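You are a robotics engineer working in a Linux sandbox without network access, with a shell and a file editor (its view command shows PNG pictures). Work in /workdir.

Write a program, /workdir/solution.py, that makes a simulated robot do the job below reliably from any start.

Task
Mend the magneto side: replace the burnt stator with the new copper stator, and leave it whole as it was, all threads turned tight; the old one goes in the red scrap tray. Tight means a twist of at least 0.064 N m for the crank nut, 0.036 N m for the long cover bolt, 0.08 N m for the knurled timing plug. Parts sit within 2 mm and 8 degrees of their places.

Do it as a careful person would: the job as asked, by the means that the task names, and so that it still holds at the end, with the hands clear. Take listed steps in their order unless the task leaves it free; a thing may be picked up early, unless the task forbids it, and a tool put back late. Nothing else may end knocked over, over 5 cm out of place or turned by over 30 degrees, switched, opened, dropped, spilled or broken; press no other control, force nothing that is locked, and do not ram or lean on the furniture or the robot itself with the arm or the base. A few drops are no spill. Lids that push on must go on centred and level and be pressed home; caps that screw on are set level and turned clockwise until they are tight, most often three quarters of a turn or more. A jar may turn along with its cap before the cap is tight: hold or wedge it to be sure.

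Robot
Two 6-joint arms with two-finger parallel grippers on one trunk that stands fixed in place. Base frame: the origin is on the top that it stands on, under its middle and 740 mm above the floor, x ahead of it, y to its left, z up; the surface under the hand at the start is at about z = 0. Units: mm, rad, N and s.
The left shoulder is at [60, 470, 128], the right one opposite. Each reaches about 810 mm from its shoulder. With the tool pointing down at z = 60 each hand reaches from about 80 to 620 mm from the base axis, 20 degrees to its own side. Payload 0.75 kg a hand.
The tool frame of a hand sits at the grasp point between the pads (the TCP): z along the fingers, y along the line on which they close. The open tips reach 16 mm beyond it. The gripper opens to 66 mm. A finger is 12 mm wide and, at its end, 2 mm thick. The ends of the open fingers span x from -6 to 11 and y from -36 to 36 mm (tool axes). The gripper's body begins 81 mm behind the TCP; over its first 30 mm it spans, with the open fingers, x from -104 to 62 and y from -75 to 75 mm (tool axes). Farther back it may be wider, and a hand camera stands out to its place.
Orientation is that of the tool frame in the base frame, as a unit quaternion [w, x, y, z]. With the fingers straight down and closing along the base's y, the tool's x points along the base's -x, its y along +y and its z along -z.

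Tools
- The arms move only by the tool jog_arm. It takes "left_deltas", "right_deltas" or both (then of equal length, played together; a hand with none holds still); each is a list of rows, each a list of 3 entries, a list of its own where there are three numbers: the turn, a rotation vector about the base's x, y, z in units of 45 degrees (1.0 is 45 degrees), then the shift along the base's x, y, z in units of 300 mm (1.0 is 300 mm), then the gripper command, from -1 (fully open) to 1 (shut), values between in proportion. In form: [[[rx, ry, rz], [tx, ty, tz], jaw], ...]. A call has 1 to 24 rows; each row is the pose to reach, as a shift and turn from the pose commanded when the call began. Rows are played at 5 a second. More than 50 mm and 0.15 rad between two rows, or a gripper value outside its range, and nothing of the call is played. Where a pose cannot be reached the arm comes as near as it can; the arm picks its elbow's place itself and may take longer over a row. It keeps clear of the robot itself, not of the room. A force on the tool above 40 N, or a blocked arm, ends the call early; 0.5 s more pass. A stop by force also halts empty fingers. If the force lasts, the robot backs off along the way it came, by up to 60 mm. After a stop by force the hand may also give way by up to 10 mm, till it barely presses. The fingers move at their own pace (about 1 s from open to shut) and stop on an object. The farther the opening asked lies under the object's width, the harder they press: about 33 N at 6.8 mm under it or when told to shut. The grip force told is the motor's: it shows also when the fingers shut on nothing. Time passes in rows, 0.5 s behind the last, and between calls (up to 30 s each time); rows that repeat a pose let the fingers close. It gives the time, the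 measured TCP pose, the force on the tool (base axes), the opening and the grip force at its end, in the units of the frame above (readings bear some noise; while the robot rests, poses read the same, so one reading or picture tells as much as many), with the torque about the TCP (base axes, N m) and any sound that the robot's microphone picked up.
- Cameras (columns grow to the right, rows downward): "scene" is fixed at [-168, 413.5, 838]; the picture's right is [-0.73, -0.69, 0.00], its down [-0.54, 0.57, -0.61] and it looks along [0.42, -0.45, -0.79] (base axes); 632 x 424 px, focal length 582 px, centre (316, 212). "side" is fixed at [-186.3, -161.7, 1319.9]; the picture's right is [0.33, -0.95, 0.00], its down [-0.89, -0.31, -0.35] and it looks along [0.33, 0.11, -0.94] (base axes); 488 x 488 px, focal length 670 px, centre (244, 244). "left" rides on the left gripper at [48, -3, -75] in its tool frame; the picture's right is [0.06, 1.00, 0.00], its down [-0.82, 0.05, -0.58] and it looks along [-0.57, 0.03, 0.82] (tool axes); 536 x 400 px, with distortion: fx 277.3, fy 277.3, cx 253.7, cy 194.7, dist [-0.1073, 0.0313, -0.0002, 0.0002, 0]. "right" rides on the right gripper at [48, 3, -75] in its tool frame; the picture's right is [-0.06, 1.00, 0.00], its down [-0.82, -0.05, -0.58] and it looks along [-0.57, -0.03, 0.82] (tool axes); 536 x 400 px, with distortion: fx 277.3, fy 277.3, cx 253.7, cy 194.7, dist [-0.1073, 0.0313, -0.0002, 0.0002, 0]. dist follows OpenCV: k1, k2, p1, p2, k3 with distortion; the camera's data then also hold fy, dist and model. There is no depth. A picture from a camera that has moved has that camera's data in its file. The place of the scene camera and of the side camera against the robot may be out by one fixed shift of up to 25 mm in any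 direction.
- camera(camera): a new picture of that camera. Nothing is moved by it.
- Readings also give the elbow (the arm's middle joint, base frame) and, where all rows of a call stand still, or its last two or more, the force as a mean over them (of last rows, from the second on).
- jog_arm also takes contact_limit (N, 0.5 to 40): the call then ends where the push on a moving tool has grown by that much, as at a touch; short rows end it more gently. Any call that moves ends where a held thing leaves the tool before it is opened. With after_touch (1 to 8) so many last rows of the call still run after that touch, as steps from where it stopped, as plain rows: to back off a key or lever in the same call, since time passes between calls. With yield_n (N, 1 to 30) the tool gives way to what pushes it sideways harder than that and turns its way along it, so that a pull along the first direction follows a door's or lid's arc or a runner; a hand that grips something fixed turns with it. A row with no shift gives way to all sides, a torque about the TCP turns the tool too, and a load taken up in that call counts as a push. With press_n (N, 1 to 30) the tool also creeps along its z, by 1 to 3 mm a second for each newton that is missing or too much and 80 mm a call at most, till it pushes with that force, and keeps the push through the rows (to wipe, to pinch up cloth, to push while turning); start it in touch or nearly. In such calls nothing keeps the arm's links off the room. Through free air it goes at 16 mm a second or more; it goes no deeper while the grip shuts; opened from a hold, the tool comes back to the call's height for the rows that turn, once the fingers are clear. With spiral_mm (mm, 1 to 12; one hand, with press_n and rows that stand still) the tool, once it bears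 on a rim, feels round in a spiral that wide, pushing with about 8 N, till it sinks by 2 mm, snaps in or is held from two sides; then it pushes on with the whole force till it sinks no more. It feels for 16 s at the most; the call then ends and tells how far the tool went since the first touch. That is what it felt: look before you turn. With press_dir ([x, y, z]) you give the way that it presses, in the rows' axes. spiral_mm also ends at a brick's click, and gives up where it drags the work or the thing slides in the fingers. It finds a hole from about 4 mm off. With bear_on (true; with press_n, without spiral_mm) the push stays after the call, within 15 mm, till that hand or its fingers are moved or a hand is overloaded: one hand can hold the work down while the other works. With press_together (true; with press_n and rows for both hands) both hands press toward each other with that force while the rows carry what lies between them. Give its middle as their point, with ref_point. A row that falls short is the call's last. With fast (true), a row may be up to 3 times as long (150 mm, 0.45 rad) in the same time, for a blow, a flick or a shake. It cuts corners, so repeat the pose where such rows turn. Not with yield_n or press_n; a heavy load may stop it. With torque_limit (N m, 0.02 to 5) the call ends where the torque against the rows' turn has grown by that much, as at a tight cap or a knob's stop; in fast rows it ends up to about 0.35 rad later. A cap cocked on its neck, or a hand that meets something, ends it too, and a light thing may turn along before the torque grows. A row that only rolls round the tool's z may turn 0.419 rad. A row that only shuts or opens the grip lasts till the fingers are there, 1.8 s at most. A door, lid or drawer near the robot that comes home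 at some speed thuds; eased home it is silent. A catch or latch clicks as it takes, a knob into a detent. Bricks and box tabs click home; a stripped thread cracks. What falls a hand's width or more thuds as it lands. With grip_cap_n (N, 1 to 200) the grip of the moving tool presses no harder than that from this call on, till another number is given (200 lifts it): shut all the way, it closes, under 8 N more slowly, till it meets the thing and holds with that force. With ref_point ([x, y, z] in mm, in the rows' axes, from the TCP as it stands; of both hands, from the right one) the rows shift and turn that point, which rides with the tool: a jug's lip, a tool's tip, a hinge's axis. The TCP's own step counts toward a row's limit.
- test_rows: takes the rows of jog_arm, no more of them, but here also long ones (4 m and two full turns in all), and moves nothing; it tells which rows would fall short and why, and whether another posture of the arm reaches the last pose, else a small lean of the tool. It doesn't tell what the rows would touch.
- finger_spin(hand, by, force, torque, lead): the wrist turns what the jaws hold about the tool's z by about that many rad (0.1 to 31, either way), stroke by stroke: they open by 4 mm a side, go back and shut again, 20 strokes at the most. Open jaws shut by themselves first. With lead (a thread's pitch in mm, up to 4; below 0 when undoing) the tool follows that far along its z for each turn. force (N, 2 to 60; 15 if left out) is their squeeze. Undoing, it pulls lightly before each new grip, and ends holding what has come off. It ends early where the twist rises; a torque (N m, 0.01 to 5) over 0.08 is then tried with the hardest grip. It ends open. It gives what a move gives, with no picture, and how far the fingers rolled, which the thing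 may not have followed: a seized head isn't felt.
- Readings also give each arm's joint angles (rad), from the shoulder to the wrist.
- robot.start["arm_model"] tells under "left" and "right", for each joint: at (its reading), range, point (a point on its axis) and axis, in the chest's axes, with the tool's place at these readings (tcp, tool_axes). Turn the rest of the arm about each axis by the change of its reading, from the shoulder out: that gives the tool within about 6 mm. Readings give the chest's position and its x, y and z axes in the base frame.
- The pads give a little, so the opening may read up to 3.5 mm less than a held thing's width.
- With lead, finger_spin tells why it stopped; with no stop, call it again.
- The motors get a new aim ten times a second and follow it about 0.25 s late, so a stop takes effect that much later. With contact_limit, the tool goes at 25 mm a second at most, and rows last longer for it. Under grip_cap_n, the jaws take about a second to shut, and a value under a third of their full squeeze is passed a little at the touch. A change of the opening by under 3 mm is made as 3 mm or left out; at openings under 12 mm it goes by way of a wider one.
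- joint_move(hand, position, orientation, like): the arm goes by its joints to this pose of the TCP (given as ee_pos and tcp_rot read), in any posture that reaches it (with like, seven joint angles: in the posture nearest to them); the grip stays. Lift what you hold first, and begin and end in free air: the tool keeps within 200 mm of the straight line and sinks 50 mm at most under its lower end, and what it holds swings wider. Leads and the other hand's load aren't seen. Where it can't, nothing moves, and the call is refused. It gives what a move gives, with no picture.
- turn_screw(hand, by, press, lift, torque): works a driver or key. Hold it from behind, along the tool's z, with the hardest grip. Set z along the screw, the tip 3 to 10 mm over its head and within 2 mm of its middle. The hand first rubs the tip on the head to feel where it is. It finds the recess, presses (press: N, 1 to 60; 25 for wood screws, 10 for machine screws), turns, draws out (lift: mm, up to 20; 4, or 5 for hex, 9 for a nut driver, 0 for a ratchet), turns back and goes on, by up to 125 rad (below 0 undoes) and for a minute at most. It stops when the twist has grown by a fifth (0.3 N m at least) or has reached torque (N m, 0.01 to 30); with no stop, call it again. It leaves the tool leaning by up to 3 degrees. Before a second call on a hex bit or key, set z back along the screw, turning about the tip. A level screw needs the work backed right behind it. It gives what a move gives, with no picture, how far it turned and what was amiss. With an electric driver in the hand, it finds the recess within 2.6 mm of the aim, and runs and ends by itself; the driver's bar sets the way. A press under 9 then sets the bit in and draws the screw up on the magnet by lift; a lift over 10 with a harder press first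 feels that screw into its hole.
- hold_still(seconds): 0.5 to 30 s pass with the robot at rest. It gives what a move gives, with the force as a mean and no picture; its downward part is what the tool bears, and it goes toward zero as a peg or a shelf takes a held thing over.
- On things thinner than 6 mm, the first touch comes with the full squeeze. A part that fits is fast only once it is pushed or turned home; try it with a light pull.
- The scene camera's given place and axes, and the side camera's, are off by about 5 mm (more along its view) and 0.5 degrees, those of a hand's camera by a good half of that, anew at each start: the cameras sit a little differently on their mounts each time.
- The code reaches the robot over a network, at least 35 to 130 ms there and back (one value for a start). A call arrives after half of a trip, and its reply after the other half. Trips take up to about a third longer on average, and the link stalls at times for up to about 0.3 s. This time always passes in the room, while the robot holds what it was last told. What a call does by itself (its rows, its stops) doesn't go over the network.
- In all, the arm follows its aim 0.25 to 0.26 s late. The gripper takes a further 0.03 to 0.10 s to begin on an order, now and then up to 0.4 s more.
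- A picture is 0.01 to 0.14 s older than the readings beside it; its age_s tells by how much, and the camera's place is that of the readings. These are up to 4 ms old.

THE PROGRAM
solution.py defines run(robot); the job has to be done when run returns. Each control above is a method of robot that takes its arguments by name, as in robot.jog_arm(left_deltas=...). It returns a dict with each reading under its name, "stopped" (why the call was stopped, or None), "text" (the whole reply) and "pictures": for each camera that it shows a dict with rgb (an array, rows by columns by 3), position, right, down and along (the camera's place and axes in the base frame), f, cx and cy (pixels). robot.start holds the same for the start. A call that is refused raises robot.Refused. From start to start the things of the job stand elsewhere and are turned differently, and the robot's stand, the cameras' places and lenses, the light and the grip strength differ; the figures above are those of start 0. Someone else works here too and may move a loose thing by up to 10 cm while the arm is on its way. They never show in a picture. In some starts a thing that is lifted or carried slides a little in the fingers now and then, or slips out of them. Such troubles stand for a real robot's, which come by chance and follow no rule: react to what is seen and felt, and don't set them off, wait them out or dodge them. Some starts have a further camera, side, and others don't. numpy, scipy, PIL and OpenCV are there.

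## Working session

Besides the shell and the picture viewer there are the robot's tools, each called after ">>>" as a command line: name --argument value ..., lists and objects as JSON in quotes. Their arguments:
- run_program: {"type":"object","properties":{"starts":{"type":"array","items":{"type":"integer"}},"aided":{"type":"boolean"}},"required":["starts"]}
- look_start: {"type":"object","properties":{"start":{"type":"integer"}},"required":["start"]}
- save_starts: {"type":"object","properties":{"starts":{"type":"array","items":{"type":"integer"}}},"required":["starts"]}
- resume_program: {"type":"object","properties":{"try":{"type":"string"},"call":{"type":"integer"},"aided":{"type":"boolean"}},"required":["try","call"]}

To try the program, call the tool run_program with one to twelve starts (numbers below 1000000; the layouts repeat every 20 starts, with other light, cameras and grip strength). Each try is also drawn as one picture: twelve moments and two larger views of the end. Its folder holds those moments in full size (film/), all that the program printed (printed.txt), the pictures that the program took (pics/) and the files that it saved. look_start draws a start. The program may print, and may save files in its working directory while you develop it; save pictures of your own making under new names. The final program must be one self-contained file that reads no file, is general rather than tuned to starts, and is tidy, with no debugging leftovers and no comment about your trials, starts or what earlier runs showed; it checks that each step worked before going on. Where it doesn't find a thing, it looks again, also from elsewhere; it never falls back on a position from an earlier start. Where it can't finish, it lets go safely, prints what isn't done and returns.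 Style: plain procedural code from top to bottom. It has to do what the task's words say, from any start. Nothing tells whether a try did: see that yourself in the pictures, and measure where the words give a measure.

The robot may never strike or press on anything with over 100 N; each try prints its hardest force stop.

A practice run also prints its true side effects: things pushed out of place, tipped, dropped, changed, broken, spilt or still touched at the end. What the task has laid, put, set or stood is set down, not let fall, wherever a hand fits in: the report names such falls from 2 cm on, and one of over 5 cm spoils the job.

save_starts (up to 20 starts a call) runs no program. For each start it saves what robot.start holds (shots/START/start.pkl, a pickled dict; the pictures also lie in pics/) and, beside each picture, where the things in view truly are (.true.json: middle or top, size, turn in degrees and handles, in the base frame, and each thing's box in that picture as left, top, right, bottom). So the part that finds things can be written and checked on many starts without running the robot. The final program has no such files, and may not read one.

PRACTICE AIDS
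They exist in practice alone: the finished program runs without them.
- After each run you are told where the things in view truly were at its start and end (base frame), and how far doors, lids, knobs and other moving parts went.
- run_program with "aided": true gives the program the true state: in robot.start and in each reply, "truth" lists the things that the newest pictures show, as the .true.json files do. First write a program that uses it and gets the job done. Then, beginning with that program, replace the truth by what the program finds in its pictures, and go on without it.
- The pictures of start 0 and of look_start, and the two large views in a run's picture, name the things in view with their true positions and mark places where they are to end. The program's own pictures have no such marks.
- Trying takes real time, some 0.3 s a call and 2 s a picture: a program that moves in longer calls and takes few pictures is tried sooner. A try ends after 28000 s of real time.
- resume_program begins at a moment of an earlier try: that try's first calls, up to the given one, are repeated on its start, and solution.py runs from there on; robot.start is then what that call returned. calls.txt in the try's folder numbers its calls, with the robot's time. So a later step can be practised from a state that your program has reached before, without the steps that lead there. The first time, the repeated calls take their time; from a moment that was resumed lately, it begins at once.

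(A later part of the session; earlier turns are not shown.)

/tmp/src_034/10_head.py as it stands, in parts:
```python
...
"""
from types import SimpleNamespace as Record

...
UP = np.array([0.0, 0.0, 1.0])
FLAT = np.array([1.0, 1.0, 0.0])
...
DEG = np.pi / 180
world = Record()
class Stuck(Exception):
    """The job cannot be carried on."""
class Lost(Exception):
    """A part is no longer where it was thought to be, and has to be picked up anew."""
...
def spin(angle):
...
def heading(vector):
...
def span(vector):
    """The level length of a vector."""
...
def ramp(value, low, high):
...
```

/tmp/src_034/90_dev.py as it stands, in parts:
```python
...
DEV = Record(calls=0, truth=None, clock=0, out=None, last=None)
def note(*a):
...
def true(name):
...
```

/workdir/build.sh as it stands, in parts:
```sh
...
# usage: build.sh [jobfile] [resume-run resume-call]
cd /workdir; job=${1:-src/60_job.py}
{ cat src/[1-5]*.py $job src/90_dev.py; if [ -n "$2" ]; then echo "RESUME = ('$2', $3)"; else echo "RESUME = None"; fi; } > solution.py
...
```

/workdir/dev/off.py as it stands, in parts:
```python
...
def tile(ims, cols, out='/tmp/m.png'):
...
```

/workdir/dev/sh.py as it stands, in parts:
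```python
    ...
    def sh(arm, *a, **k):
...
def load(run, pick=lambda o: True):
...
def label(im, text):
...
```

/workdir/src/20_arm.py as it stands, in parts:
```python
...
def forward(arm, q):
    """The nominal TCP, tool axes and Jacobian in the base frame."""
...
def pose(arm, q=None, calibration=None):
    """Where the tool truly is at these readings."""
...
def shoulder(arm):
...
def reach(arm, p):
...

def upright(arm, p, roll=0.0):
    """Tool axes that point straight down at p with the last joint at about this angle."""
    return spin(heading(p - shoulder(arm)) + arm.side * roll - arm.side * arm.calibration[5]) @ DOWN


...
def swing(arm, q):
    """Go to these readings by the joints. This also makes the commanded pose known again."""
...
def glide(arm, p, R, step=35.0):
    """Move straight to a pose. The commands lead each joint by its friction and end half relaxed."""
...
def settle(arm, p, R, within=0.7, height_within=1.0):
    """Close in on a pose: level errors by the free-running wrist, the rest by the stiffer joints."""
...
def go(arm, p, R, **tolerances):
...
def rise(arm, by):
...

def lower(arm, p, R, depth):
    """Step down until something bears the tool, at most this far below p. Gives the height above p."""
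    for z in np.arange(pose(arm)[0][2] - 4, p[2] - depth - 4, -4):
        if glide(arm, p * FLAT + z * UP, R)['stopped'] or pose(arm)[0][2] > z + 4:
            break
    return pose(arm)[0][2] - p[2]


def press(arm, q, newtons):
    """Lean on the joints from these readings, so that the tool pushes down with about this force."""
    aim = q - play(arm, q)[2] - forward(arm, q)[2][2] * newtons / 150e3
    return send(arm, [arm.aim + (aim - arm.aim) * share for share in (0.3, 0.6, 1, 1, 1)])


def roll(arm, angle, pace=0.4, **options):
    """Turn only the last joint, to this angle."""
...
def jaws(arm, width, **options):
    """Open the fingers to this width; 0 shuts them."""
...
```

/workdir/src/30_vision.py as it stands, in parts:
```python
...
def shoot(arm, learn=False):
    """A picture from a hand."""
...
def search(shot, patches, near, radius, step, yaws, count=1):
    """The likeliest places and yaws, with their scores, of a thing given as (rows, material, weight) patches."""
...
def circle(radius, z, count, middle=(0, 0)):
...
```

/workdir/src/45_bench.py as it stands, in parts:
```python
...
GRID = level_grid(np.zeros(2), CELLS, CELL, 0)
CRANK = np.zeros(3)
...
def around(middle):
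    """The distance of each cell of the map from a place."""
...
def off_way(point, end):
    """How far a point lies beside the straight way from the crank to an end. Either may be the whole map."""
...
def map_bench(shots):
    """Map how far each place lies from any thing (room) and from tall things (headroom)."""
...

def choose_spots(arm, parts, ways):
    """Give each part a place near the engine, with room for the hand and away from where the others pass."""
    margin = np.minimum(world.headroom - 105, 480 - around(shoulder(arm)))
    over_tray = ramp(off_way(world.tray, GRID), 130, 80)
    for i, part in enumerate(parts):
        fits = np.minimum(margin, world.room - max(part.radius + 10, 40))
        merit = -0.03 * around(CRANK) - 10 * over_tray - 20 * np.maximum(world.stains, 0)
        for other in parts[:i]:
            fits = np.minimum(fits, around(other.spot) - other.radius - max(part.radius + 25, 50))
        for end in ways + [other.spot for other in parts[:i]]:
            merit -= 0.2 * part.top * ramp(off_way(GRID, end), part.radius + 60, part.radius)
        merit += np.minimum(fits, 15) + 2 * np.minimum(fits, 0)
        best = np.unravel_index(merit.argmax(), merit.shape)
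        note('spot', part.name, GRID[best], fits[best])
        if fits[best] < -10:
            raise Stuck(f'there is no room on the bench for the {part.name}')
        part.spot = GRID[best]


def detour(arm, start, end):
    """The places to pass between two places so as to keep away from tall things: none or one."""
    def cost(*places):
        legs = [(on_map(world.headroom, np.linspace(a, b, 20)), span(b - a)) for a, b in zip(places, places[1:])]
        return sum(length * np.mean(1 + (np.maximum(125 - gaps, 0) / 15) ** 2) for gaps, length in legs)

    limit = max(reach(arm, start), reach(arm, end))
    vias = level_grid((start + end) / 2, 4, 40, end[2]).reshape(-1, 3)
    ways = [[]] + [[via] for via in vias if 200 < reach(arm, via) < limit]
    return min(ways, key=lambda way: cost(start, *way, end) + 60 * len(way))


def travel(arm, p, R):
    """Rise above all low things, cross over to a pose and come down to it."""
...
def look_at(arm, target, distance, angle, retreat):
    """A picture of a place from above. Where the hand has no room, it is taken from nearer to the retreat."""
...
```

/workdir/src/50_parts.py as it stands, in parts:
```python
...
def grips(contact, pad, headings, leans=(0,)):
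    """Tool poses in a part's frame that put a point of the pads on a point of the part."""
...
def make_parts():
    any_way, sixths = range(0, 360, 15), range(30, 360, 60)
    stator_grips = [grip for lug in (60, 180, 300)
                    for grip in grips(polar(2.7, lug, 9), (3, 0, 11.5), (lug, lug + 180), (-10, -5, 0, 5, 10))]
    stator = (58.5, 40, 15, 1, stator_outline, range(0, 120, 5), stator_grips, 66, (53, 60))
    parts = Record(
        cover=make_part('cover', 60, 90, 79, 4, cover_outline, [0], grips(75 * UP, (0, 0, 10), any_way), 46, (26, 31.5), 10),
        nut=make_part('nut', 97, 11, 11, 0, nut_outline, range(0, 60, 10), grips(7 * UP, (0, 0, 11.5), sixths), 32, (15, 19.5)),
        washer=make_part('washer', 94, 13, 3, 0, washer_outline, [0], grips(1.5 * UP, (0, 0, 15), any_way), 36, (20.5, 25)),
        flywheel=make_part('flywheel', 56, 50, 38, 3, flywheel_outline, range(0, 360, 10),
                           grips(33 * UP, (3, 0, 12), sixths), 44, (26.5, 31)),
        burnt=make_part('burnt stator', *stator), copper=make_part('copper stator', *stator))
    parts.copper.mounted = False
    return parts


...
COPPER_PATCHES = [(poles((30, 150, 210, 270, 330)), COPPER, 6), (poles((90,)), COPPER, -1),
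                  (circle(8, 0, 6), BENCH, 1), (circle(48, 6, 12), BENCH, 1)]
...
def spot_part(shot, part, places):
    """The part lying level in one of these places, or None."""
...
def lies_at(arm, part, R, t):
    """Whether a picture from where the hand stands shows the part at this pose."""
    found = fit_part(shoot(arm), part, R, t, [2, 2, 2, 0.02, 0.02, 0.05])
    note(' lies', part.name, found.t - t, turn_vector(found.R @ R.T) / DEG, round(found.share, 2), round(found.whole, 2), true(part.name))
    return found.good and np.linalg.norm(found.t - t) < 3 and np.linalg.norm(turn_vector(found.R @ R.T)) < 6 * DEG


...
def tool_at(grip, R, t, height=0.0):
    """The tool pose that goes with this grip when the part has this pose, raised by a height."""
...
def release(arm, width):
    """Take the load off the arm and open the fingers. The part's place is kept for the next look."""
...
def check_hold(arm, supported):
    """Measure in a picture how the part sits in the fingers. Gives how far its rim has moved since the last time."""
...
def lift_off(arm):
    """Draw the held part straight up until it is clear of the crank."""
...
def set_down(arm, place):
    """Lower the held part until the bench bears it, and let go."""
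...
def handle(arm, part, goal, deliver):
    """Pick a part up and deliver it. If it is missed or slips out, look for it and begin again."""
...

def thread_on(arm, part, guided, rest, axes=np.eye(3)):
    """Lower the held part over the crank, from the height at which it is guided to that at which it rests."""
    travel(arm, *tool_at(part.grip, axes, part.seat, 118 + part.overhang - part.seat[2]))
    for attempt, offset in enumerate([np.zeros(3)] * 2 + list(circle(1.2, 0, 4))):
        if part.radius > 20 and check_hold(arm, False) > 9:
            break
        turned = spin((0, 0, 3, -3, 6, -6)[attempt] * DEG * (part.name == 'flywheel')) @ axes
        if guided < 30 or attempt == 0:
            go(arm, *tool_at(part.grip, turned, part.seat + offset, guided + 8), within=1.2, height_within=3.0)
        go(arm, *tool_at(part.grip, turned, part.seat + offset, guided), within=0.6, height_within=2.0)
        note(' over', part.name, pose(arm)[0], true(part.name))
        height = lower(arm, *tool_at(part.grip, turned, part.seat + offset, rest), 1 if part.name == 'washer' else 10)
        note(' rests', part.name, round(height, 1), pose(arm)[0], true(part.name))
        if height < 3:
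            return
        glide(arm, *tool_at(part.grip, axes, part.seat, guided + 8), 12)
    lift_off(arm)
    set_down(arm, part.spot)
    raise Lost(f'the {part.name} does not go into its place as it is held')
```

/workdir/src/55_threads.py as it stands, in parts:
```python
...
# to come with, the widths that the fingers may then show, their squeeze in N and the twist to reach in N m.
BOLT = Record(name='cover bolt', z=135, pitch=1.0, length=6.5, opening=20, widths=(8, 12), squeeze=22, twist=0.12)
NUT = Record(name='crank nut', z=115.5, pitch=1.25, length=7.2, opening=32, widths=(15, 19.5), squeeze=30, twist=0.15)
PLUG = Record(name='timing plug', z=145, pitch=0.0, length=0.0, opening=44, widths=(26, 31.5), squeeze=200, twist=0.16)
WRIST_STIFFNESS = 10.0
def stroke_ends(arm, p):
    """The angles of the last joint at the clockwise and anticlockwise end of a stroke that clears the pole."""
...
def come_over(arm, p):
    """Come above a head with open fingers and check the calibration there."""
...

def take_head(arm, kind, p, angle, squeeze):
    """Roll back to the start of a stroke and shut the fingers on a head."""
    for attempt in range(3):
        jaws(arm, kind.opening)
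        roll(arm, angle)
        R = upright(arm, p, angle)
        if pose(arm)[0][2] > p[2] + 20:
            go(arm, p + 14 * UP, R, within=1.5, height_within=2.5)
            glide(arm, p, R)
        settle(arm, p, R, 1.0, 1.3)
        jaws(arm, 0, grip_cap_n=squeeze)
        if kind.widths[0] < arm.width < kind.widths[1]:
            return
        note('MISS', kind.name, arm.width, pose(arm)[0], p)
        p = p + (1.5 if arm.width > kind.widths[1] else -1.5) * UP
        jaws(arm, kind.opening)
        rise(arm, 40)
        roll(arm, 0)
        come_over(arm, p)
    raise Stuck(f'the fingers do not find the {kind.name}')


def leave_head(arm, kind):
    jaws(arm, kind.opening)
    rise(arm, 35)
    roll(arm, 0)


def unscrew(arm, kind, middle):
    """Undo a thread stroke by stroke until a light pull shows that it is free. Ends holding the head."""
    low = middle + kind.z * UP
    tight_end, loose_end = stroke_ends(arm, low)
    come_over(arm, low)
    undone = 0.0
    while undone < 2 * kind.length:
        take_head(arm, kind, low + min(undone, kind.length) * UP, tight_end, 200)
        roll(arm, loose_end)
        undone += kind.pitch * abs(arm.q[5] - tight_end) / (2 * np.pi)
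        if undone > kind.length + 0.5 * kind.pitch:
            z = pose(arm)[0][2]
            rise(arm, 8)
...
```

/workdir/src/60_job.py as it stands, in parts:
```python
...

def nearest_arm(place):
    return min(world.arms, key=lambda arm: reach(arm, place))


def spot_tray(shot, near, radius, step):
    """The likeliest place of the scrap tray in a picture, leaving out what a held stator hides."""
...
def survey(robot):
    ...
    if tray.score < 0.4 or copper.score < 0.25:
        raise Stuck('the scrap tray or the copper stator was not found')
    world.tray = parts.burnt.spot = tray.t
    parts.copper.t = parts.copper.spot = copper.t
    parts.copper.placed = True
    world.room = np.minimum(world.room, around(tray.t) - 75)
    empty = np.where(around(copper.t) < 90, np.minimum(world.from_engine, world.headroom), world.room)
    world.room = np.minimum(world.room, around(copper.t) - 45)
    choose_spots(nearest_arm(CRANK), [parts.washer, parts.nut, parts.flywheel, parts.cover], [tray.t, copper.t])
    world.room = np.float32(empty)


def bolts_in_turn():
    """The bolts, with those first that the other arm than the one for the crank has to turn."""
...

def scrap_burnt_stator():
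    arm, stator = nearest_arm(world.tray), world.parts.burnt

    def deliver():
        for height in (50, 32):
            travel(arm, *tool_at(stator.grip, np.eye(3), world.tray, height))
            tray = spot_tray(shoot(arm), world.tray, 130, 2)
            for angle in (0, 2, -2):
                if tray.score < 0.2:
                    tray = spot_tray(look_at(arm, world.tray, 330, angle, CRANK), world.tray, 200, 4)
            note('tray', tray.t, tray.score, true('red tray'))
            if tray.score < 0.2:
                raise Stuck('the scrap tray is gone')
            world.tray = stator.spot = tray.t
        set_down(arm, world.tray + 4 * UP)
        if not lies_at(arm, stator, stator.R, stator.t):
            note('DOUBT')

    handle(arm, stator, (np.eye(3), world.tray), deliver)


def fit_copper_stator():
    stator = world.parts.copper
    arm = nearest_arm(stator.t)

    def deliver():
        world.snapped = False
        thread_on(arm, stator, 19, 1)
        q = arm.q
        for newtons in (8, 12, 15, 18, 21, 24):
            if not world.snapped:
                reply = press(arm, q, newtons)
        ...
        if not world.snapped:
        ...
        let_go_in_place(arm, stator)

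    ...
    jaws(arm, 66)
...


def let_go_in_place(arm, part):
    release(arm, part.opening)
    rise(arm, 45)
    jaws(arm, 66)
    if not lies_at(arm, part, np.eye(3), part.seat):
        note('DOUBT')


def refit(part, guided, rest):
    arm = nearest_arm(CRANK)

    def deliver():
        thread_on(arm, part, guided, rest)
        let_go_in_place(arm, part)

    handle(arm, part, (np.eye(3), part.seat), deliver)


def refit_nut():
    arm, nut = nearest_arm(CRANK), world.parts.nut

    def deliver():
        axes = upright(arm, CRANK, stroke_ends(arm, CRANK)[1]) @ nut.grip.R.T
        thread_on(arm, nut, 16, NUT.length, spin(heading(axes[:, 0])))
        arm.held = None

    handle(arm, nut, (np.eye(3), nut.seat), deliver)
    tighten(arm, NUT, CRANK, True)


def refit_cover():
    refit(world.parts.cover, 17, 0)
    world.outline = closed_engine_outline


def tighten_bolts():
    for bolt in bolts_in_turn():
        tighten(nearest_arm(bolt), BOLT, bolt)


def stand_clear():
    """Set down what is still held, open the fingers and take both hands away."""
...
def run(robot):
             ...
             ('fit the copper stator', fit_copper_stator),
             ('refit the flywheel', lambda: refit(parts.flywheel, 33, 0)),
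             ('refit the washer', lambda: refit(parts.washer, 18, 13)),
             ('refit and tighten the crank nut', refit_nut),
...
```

```bash
cd /workdir; python - <<'EOF'
def sub(p, *pairs):
    s=open(p).read()
    for a,b in pairs:
        assert s.count(a)==1,(p,a,s.count(a))
        s=s.replace(a,b)
    open(p,'w').write(s)
def between(p,a,b,new):
    s=open(p).read(); i=s.index(a); j=s.index(b,i) if b else len(s); open(p,'w').write(s[:i]+new+s[j:])
open('/workdir/dev/ed.py','w').write('''def sub(p, *pairs):
    p='/workdir/src/'+p; s=open(p).read()
    for a,b in pairs:
        assert s.count(a)==1,(p,a,s.count(a))
        s=s.replace(a,b)
    open(p,'w').write(s)
def between(p,a,b,new):
    p='/workdir/src/'+p; s=open(p).read(); i=s.index(a); j=s.index(b,i) if b else len(s); open(p,'w').write(s[:i]+new+s[j:])
''')
exec(open('/workdir/dev/ed.py').read())
sub('10_head.py',("from types import","from itertools import permutations\nfrom types import"))
between('20_arm.py','def lower(','def press(','''def lower(arm, p, R, depth):
    """Step down until something bears the tool, at most this far below p. Gives the height above p."""
    rates = np.linalg.solve(forward(arm, arm.q)[2], np.r_[UP, 0, 0, 0])
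    step = np.clip(0.01 / np.abs(rates[1:3]).max(), 2, 4)
    for z in np.arange(pose(arm)[0][2] - step, p[2] - depth - step, -step):
        if glide(arm, p * FLAT + z * UP, R)['stopped'] or pose(arm)[0][2] > z + step:
            break
    return pose(arm)[0][2] - p[2]


''')
between('45_bench.py','def choose_spots(','def detour(','''def plan_spots(arm, parts, ways):
    """Places for these parts in turn: near the engine, with room for the hand and away from where others pass."""
    margin = np.minimum(world.headroom - 105, 480 - around(shoulder(arm)))
    drawbacks = 0.03 * around(CRANK) + 10 * ramp(off_way(world.tray, GRID), 130, 80) + 20 * np.maximum(world.stains, 0)
    plan = Record(arm=arm, spots=[], merit=-0.05 * reach(arm, CRANK))
    for part in parts:
        fits, merit = np.minimum(margin, world.room - max(part.radius + 10, 40)), -drawbacks
        for other, spot in plan.spots:
            fits = np.minimum(fits, around(spot) - max(other.radius + part.radius + 25, other.radius + 50, part.radius + 50))
            merit -= 0.15 * other.top * ramp(off_way(spot, GRID), other.radius + 60, other.radius)
        for end in ways + [spot for _, spot in plan.spots]:
            merit -= 0.15 * part.top * ramp(off_way(GRID, end), part.radius + 60, part.radius)
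        merit += np.minimum(fits, 15) + 2 * np.minimum(fits, 0)
        best = np.unravel_index(merit.argmax(), merit.shape)
        plan.spots.append((part, GRID[best]))
        plan.merit += merit[best] if fits[best] > -12 else -np.inf
    return plan


def choose_spots(parts, ways):
    """Settle which arm works at the crank and where it puts the parts that are to go back."""
    arms = [arm for arm in world.arms if reach(arm, CRANK) < 505 or arm is nearest_arm(CRANK)]
    plan = max((plan_spots(arm, order, ways) for arm in arms for order in permutations(parts)), key=lambda plan: plan.merit)
    if plan.merit == -np.inf:
        raise Stuck('there is no room on the bench for the parts')
    world.arm = plan.arm
    for part, spot in plan.spots:
        part.spot = spot
    note('spots', plan.arm.name, plan.merit, *[f'{part.name} {spot[:2]}' for part, spot in plan.spots])


''')
sub('20_arm.py',("def upright(arm","def nearest_arm(p):\n    return min(world.arms, key=lambda arm: reach(arm, p))\n\n\ndef upright(arm"))
sub('50_parts.py',("grips(75 * UP, (0, 0, 10), any_way)","grips(75 * UP, (2, 0, 10), any_way)"),("grips(7 * UP, (0, 0, 11.5), sixths)","grips(7 * UP, (2, 0, 11.5), sixths)"),("(0, 0, 15), any_way)","(3, 0, 15), any_way)"),
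 ("np.linalg.norm(found.t - t) < 3 and","np.linalg.norm(found.t - t) < 2.2 and"))
between('50_parts.py','def thread_on(',None,'''def thread_on(arm, part, guided, rest, slack, axes=np.eye(3)):
    """Lower the held part over the crank, from the height at which it is guided to that at which it rests."""
    travel(arm, *tool_at(part.grip, axes, part.seat, 118 + part.overhang - part.seat[2]))
    for attempt, offset in enumerate([np.zeros(3)] * 2 + list(circle(1.2, 0, 4))):
        if part.radius > 20 and check_hold(arm, False) > 9:
            break
        turned = spin((0, 0, 3, -3, 6, -6)[attempt] * DEG * (part.name == 'flywheel')) @ axes
        go(arm, *tool_at(part.grip, turned, part.seat + offset, guided + 8), within=1.2, height_within=3.0)
        go(arm, *tool_at(part.grip, turned, part.seat + offset, guided), within=0.6, height_within=2.0)
        note(' over', part.name, pose(arm)[0], true(part.name))
        height = lower(arm, *tool_at(part.grip, turned, part.seat + offset, rest), 10)
        note(' rests', part.name, round(height, 1), pose(arm)[0], true(part.name))
        if height < slack:
            return
        glide(arm, *tool_at(part.grip, axes, part.seat, guided + 8), 12)
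    lift_off(arm)
    set_down(arm, part.spot)
    raise Lost(f'the {part.name} does not go into its place as it is held')


''')
between('55_threads.py','def take_head(',None,'''def take_head(arm, kind, p, angle, squeeze):
    """Roll back to the start of a stroke and shut the middle of the pads on a head."""
    R = upright(arm, p, angle)
    for attempt in range(4):
        if arm.width < kind.widths[0]:
            rise(arm, 25)
        jaws(arm, kind.opening)
        roll(arm, angle)
        at = p - 2 * R[:, 0]
        if pose(arm)[0][2] > p[2] + 15:
            go(arm, at + 14 * UP, R, within=1.5, height_within=2.5)
            glide(arm, at, R)
        settle(arm, at, R, 1.0, 1.3)
        jaws(arm, 0, grip_cap_n=squeeze)
        if kind.widths[0] < arm.width < kind.widths[1]:
            return
        note('MISS', kind.name, arm.width, pose(arm)[0], at)
        p = p + (1 if arm.width > kind.widths[1] else -1) * UP
        leave_head(arm, kind)
        come_over(arm, p)
    raise Stuck(f'the fingers do not find the {kind.name}')


def leave_head(arm, kind):
    if arm.width > kind.widths[0]:
        jaws(arm, kind.opening)
    rise(arm, 35)
    roll(arm, 0)


def unscrew(arm, kind, middle):
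    """Undo a thread stroke by stroke until a light pull shows that it is free. Ends holding the head."""
    low = middle + kind.z * UP
    tight_end, loose_end = stroke_ends(arm, low)
    come_over(arm, low)
    undone = 0.0
    for _ in range(24):
        take_head(arm, kind, low + min(undone, kind.length) * UP, tight_end, 200)
        roll(arm, loose_end)
        if arm.width < kind.widths[0]:
            continue
        undone += kind.pitch * abs(arm.q[5] - tight_end) / (2 * np.pi)
        if undone > kind.length + 0.5 * kind.pitch:
            z = pose(arm)[0][2]
            rise(arm, 8)
            note('pull', kind.name, round(undone, 1), round(pose(arm)[0][2] - z, 1), arm.width, true(kind.name))
            if pose(arm)[0][2] > z + 4.5 and kind.widths[0] < arm.width:
                return
            swing(arm, arm.q)
    raise Stuck(f'the {kind.name} does not come free')


def wring(arm, kind):
    """Turn on in small steps until the wrist's lag shows the wanted twist. Whether it got there."""
    for _ in range(10):
        roll(arm, arm.aim[5] - arm.side * 0.01)
        twist = arm.side * (arm.q[5] - arm.aim[5]) * WRIST_STIFFNESS
        note(' twist', round(twist, 2), DEV.last[arm.name + '_moment'][2], arm.width, arm.q[5] / DEG)
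        if not kind.widths[0] < arm.width < kind.widths[1]:
            break
        if twist > kind.twist:
            roll(arm, arm.q[5])
            return True
    return False


def tighten(arm, kind, middle):
    """Do a thread up stroke by stroke until it has run in and takes the wanted twist."""
    low = middle + kind.z * UP
    tight_end, loose_end = stroke_ends(arm, low)
    left = kind.length
    for _ in range(20):
        take_head(arm, kind, low + max(left, 0) * UP, loose_end if kind.length else 0, kind.squeeze)
        begun = arm.q[5]
        stopped = not kind.length or roll(arm, tight_end, torque_limit=0.08)['stopped']
        left -= kind.pitch * abs(arm.q[5] - begun) / (2 * np.pi)
        if stopped and arm.width > kind.widths[0] and wring(arm, kind):
            note('tight', kind.name, 'left', round(left, 1), true(kind.name))
            leave_head(arm, kind)
            if left > 2:
                raise Stuck(f'the {kind.name} jams before it has run in')
            return
    raise Stuck(f'the {kind.name} does not get tight')


''')
sub('55_threads.py',("squeeze=22, twist=0.12","squeeze=22, twist=0.14"),("squeeze=30, twist=0.15","squeeze=30, twist=0.19"),("squeeze=200, twist=0.16","squeeze=200, twist=0.2"))
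sub('60_job.py',("def nearest_arm(place):\n    return min(world.arms, key=lambda arm: reach(arm, place))\n\n\n",""),
 ("choose_spots(nearest_arm(CRANK), [parts.washer","choose_spots([parts.washer"))
between('60_job.py','def scrap_burnt_stator','def fit_copper_stator','''def find_tray(arm):
    for angle in (0, 2, -2):
        tray = spot_tray(look_at(arm, world.tray, 300, angle, CRANK), world.tray, 200, 2)
        note('tray', tray.t, tray.score, true('red tray'))
        if tray.score > (0.3 if arm.held else 0.5):
            world.tray = world.parts.burnt.spot = tray.t
            return
    raise Stuck('the scrap tray was not found')


def scrap_burnt_stator():
    arm, stator = nearest_arm(world.tray), world.parts.burnt

    def deliver():
        for _ in range(3):
            travel(arm, *tool_at(stator.grip, np.eye(3), world.tray, 32))
            tray = spot_tray(shoot(arm), world.tray, 130, 2)
            note('tray', tray.t, tray.score, true('red tray'))
            if tray.score > 0.15 and span(tray.t - world.tray) < 22:
                break
            find_tray(arm)
        set_down(arm, world.tray + 4 * UP)
        rise(arm, 20)
        if not spot_part(shoot(arm), stator, [(world.tray + 4 * UP, 22)]):
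            raise Lost('the burnt stator does not lie in the tray')

    jaws(arm, 66)
    find_tray(arm)
    handle(arm, stator, (np.eye(3), world.tray), deliver)


''')
sub('60_job.py',("thread_on(arm, stator, 19, 1)","thread_on(arm, stator, 19, 1, 3)"))
between('60_job.py','def let_go_in_place','def stand_clear','''def let_go_in_place(arm, part):
    release(arm, part.opening)
    rise(arm, 45)
    jaws(arm, 66)
    if not lies_at(arm, part, np.eye(3), part.seat):
        raise Lost(f'the {part.name} does not sit in its place')


def refit(part, guided):
    def deliver():
        thread_on(world.arm, part, guided, 0, 3)
        let_go_in_place(world.arm, part)

    handle(world.arm, part, (np.eye(3), part.seat), deliver)


def refit_washer():
    """The washer may catch on the thread, down which it slides once it is let go. A pinch shows it in place."""
    arm, washer = world.arm, world.parts.washer

    def deliver():
        thread_on(arm, washer, 18, 0, 14)
        release(arm, washer.opening)
        for height in (0.5, 1.3, -0.3, 2.1):
            go(arm, *tool_at(washer.grip, np.eye(3), washer.seat, height), height_within=0.7)
            jaws(arm, 0)
            note(' pinch', arm.width, pose(arm)[0], true('washer'))
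            there = washer.widths[0] < arm.width < washer.widths[1]
            jaws(arm, washer.opening)
            if there:
                return rise(arm, 40)
        raise Lost('the washer is not on the crank')

    handle(arm, washer, (np.eye(3), washer.seat), deliver)


def refit_nut():
    arm, nut = world.arm, world.parts.nut

    def deliver():
        axes = upright(arm, CRANK, stroke_ends(arm, CRANK)[1]) @ nut.grip.R.T
        thread_on(arm, nut, 16, NUT.length, 4.8, spin(heading(axes[:, 0])))
        release(arm, 24)

    handle(arm, nut, (np.eye(3), nut.seat), deliver)
    tighten(arm, NUT, CRANK)


def refit_cover():
    refit(world.parts.cover, 17)
    world.outline = closed_engine_outline


def tighten_bolts():
    for bolt in bolts_in_turn():
        come_over(nearest_arm(bolt), bolt + BOLT.z * UP)
        tighten(nearest_arm(bolt), BOLT, bolt)


def tighten_plug():
    come_over(world.arm, PLUG.z * UP)
    tighten(world.arm, PLUG, CRANK)


''')
s=open('src/60_job.py').read().replace("nearest_arm(CRANK)","world.arm").replace("refit(parts.flywheel, 33, 0)","refit(parts.flywheel, 33)").replace("lambda: refit(parts.washer, 18, 13)","refit_washer").replace("lambda: tighten(world.arm, PLUG, CRANK)","tighten_plug")
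open('src/60_job.py','w').write(s)
EOF
cat > /tmp/w/u9.py <<'EOF'
exec(open('/workdir/dev/sh.py').read())
ims=[]
for r in sys.argv[1:]:
    shots=load(r,lambda o:o.get('survey')); world.parts=parts=make_parts(); t0=time.time()
    map_bench(shots)
    tray = max((spot_tray(shot, shot.t, 280, 4) for shot in shots), key=lambda guess: guess.score)
    copper = max((search(shot, COPPER_PATCHES, shot.t * FLAT, 280, 4, np.arange(0,360,10)*DEG)[0] for shot in shots), key=lambda guess: guess.score)
    world.tray=tray.t
    world.room = np.minimum(world.room, np.minimum(around(copper.t) - 45, around(tray.t) - 75)).astype(np.float32)
    P=[parts.washer, parts.nut, parts.flywheel, parts.cover]
    im=np.dstack([(world.room<1)*200,(world.headroom<1)*200,np.clip(world.headroom,0,135)]).astype(np.uint8)
    choose_spots(P,[tray.t,copper.t]); arm=world.arm
    for p in P:
        cv2.circle(im,tuple((p.spot[1::-1]/5+150).astype(int).tolist()),p.radius//5,(255,255,255),1)
        pts=np.array([np.zeros(3)]+detour(arm,np.zeros(3),p.spot)+[p.spot]); cv2.polylines(im,[np.int32(pts[:,1::-1]/5+150)],False,(0,255,255),1)
    ims.append(label(cv2.resize(im[80:240,10:280][::-1,::-1],None,fx=1.6,fy=1.6),r))
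    print(time.time()-t0)
tile(ims,3)
EOF
timeout 580 python /tmp/w/u9.py 034_start16 034_start2 034_start3 035_start100 035_start101 035_start104 035_start106 035_start107 035_start111 2>&1 | grep -v "^Stopped\|^The stator"| cut -c1-150
```

```text
[0 0] spots left 8.51 washer [ 90. 140.] nut [-155.   80.] cover [230. 210.] flywheel [-205.  185.]
4.1984031200408936
[0 0] spots left -5.64 washer [-135.  130.] nut [-110.  205.] cover [220. 205.] flywheel [-235.  165.]
6.475096225738525
[0 0] spots right 2.61 nut [-155.  -75.] washer [ 110. -210.] flywheel [ -20. -260.] cover [ 210. -330.]
4.1357574462890625
[0 0] spots left -2.93 washer [-155.   65.] flywheel [-105.  175.] nut [-225.  100.] cover [260. 275.]
4.713285446166992
[0 0] spots left 4.48 washer [-155.   55.] nut [-40. 165.] flywheel [-155.  170.] cover [255. 295.]
4.261531352996826
[0 0] spots left -20.23 cover [250. 395.] washer [-155.  105.] nut [-230.   75.] flywheel [ 80. 360.]
4.575693130493164
[0 0] spots right -2.76 washer [-155.  -70.] flywheel [ -25. -260.] nut [-120. -195.] cover [ 170. -480.]
4.46176552772522
[0 0] spots right -12.88 nut [   5. -240.] washer [ 130. -345.] cover [ 280. -390.] flywheel [ 115. -470.]
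4.61530327796936
[0 0] spots right -0.09 washer [-140. -145.] nut [  95. -225.] flywheel [-220. -230.] cover [ 245. -275.]
7.148926019668579
```

View /tmp/m.png

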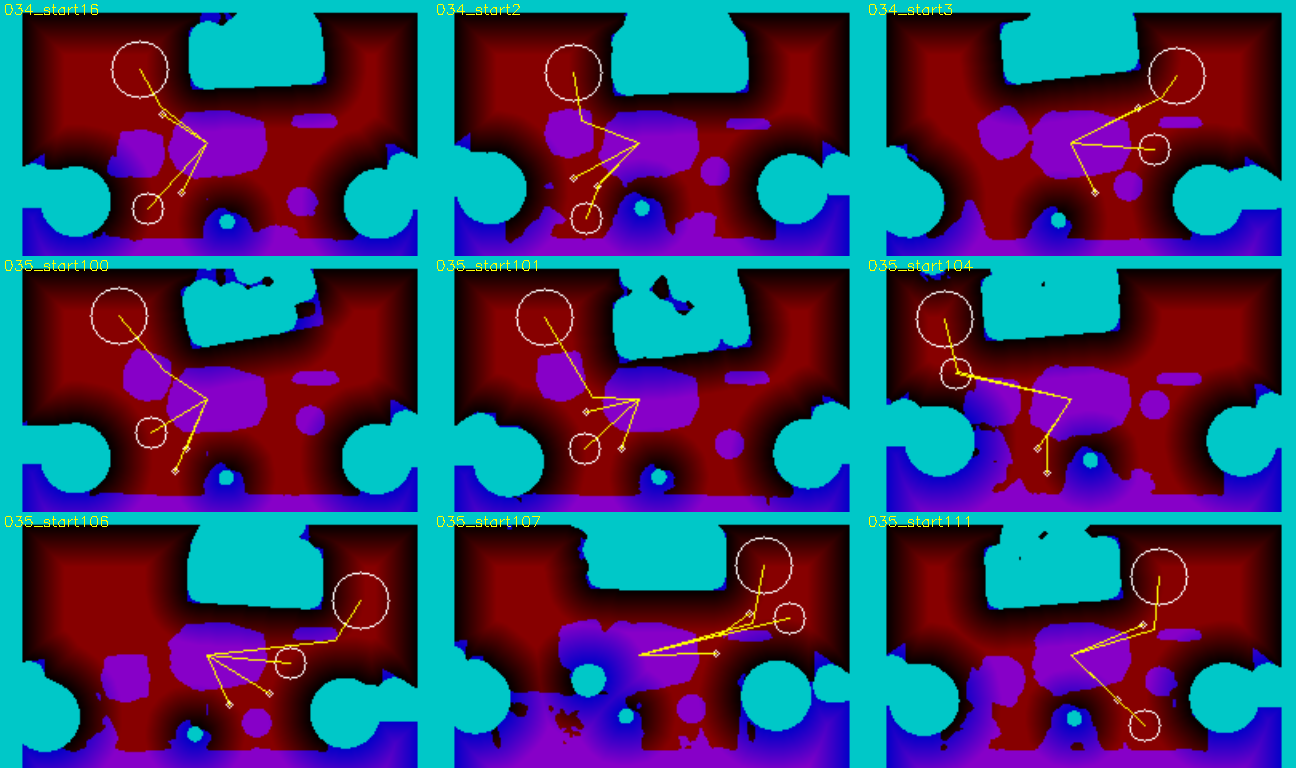

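```bash
cd /workdir; ls; ls src; wc -l src/*; cat build.sh
```

```text
__pycache__
build.sh
dev
pics
runs
shots
solution.py
src
start0
10_head.py
20_arm.py
30_vision.py
40_calib.py
45_bench.py
50_parts.py
55_threads.py
60_job.py
90_dev.py
   91 src/10_head.py
  296 src/20_arm.py
  323 src/30_vision.py
  146 src/40_calib.py
  144 src/45_bench.py
  316 src/50_parts.py
  111 src/55_threads.py
  231 src/60_job.py
   48 src/90_dev.py
 1706 total
#!/bin/bash
# usage: build.sh [jobfile] [resume-run resume-call]
cd /workdir; job=${1:-src/60_job.py}
{ cat src/[1-5]*.py $job src/90_dev.py; if [ -n "$2" ]; then echo "RESUME = ('$2', $3)"; else echo "RESUME = None"; fi; } > solution.py
python -m py_compile solution.py
```

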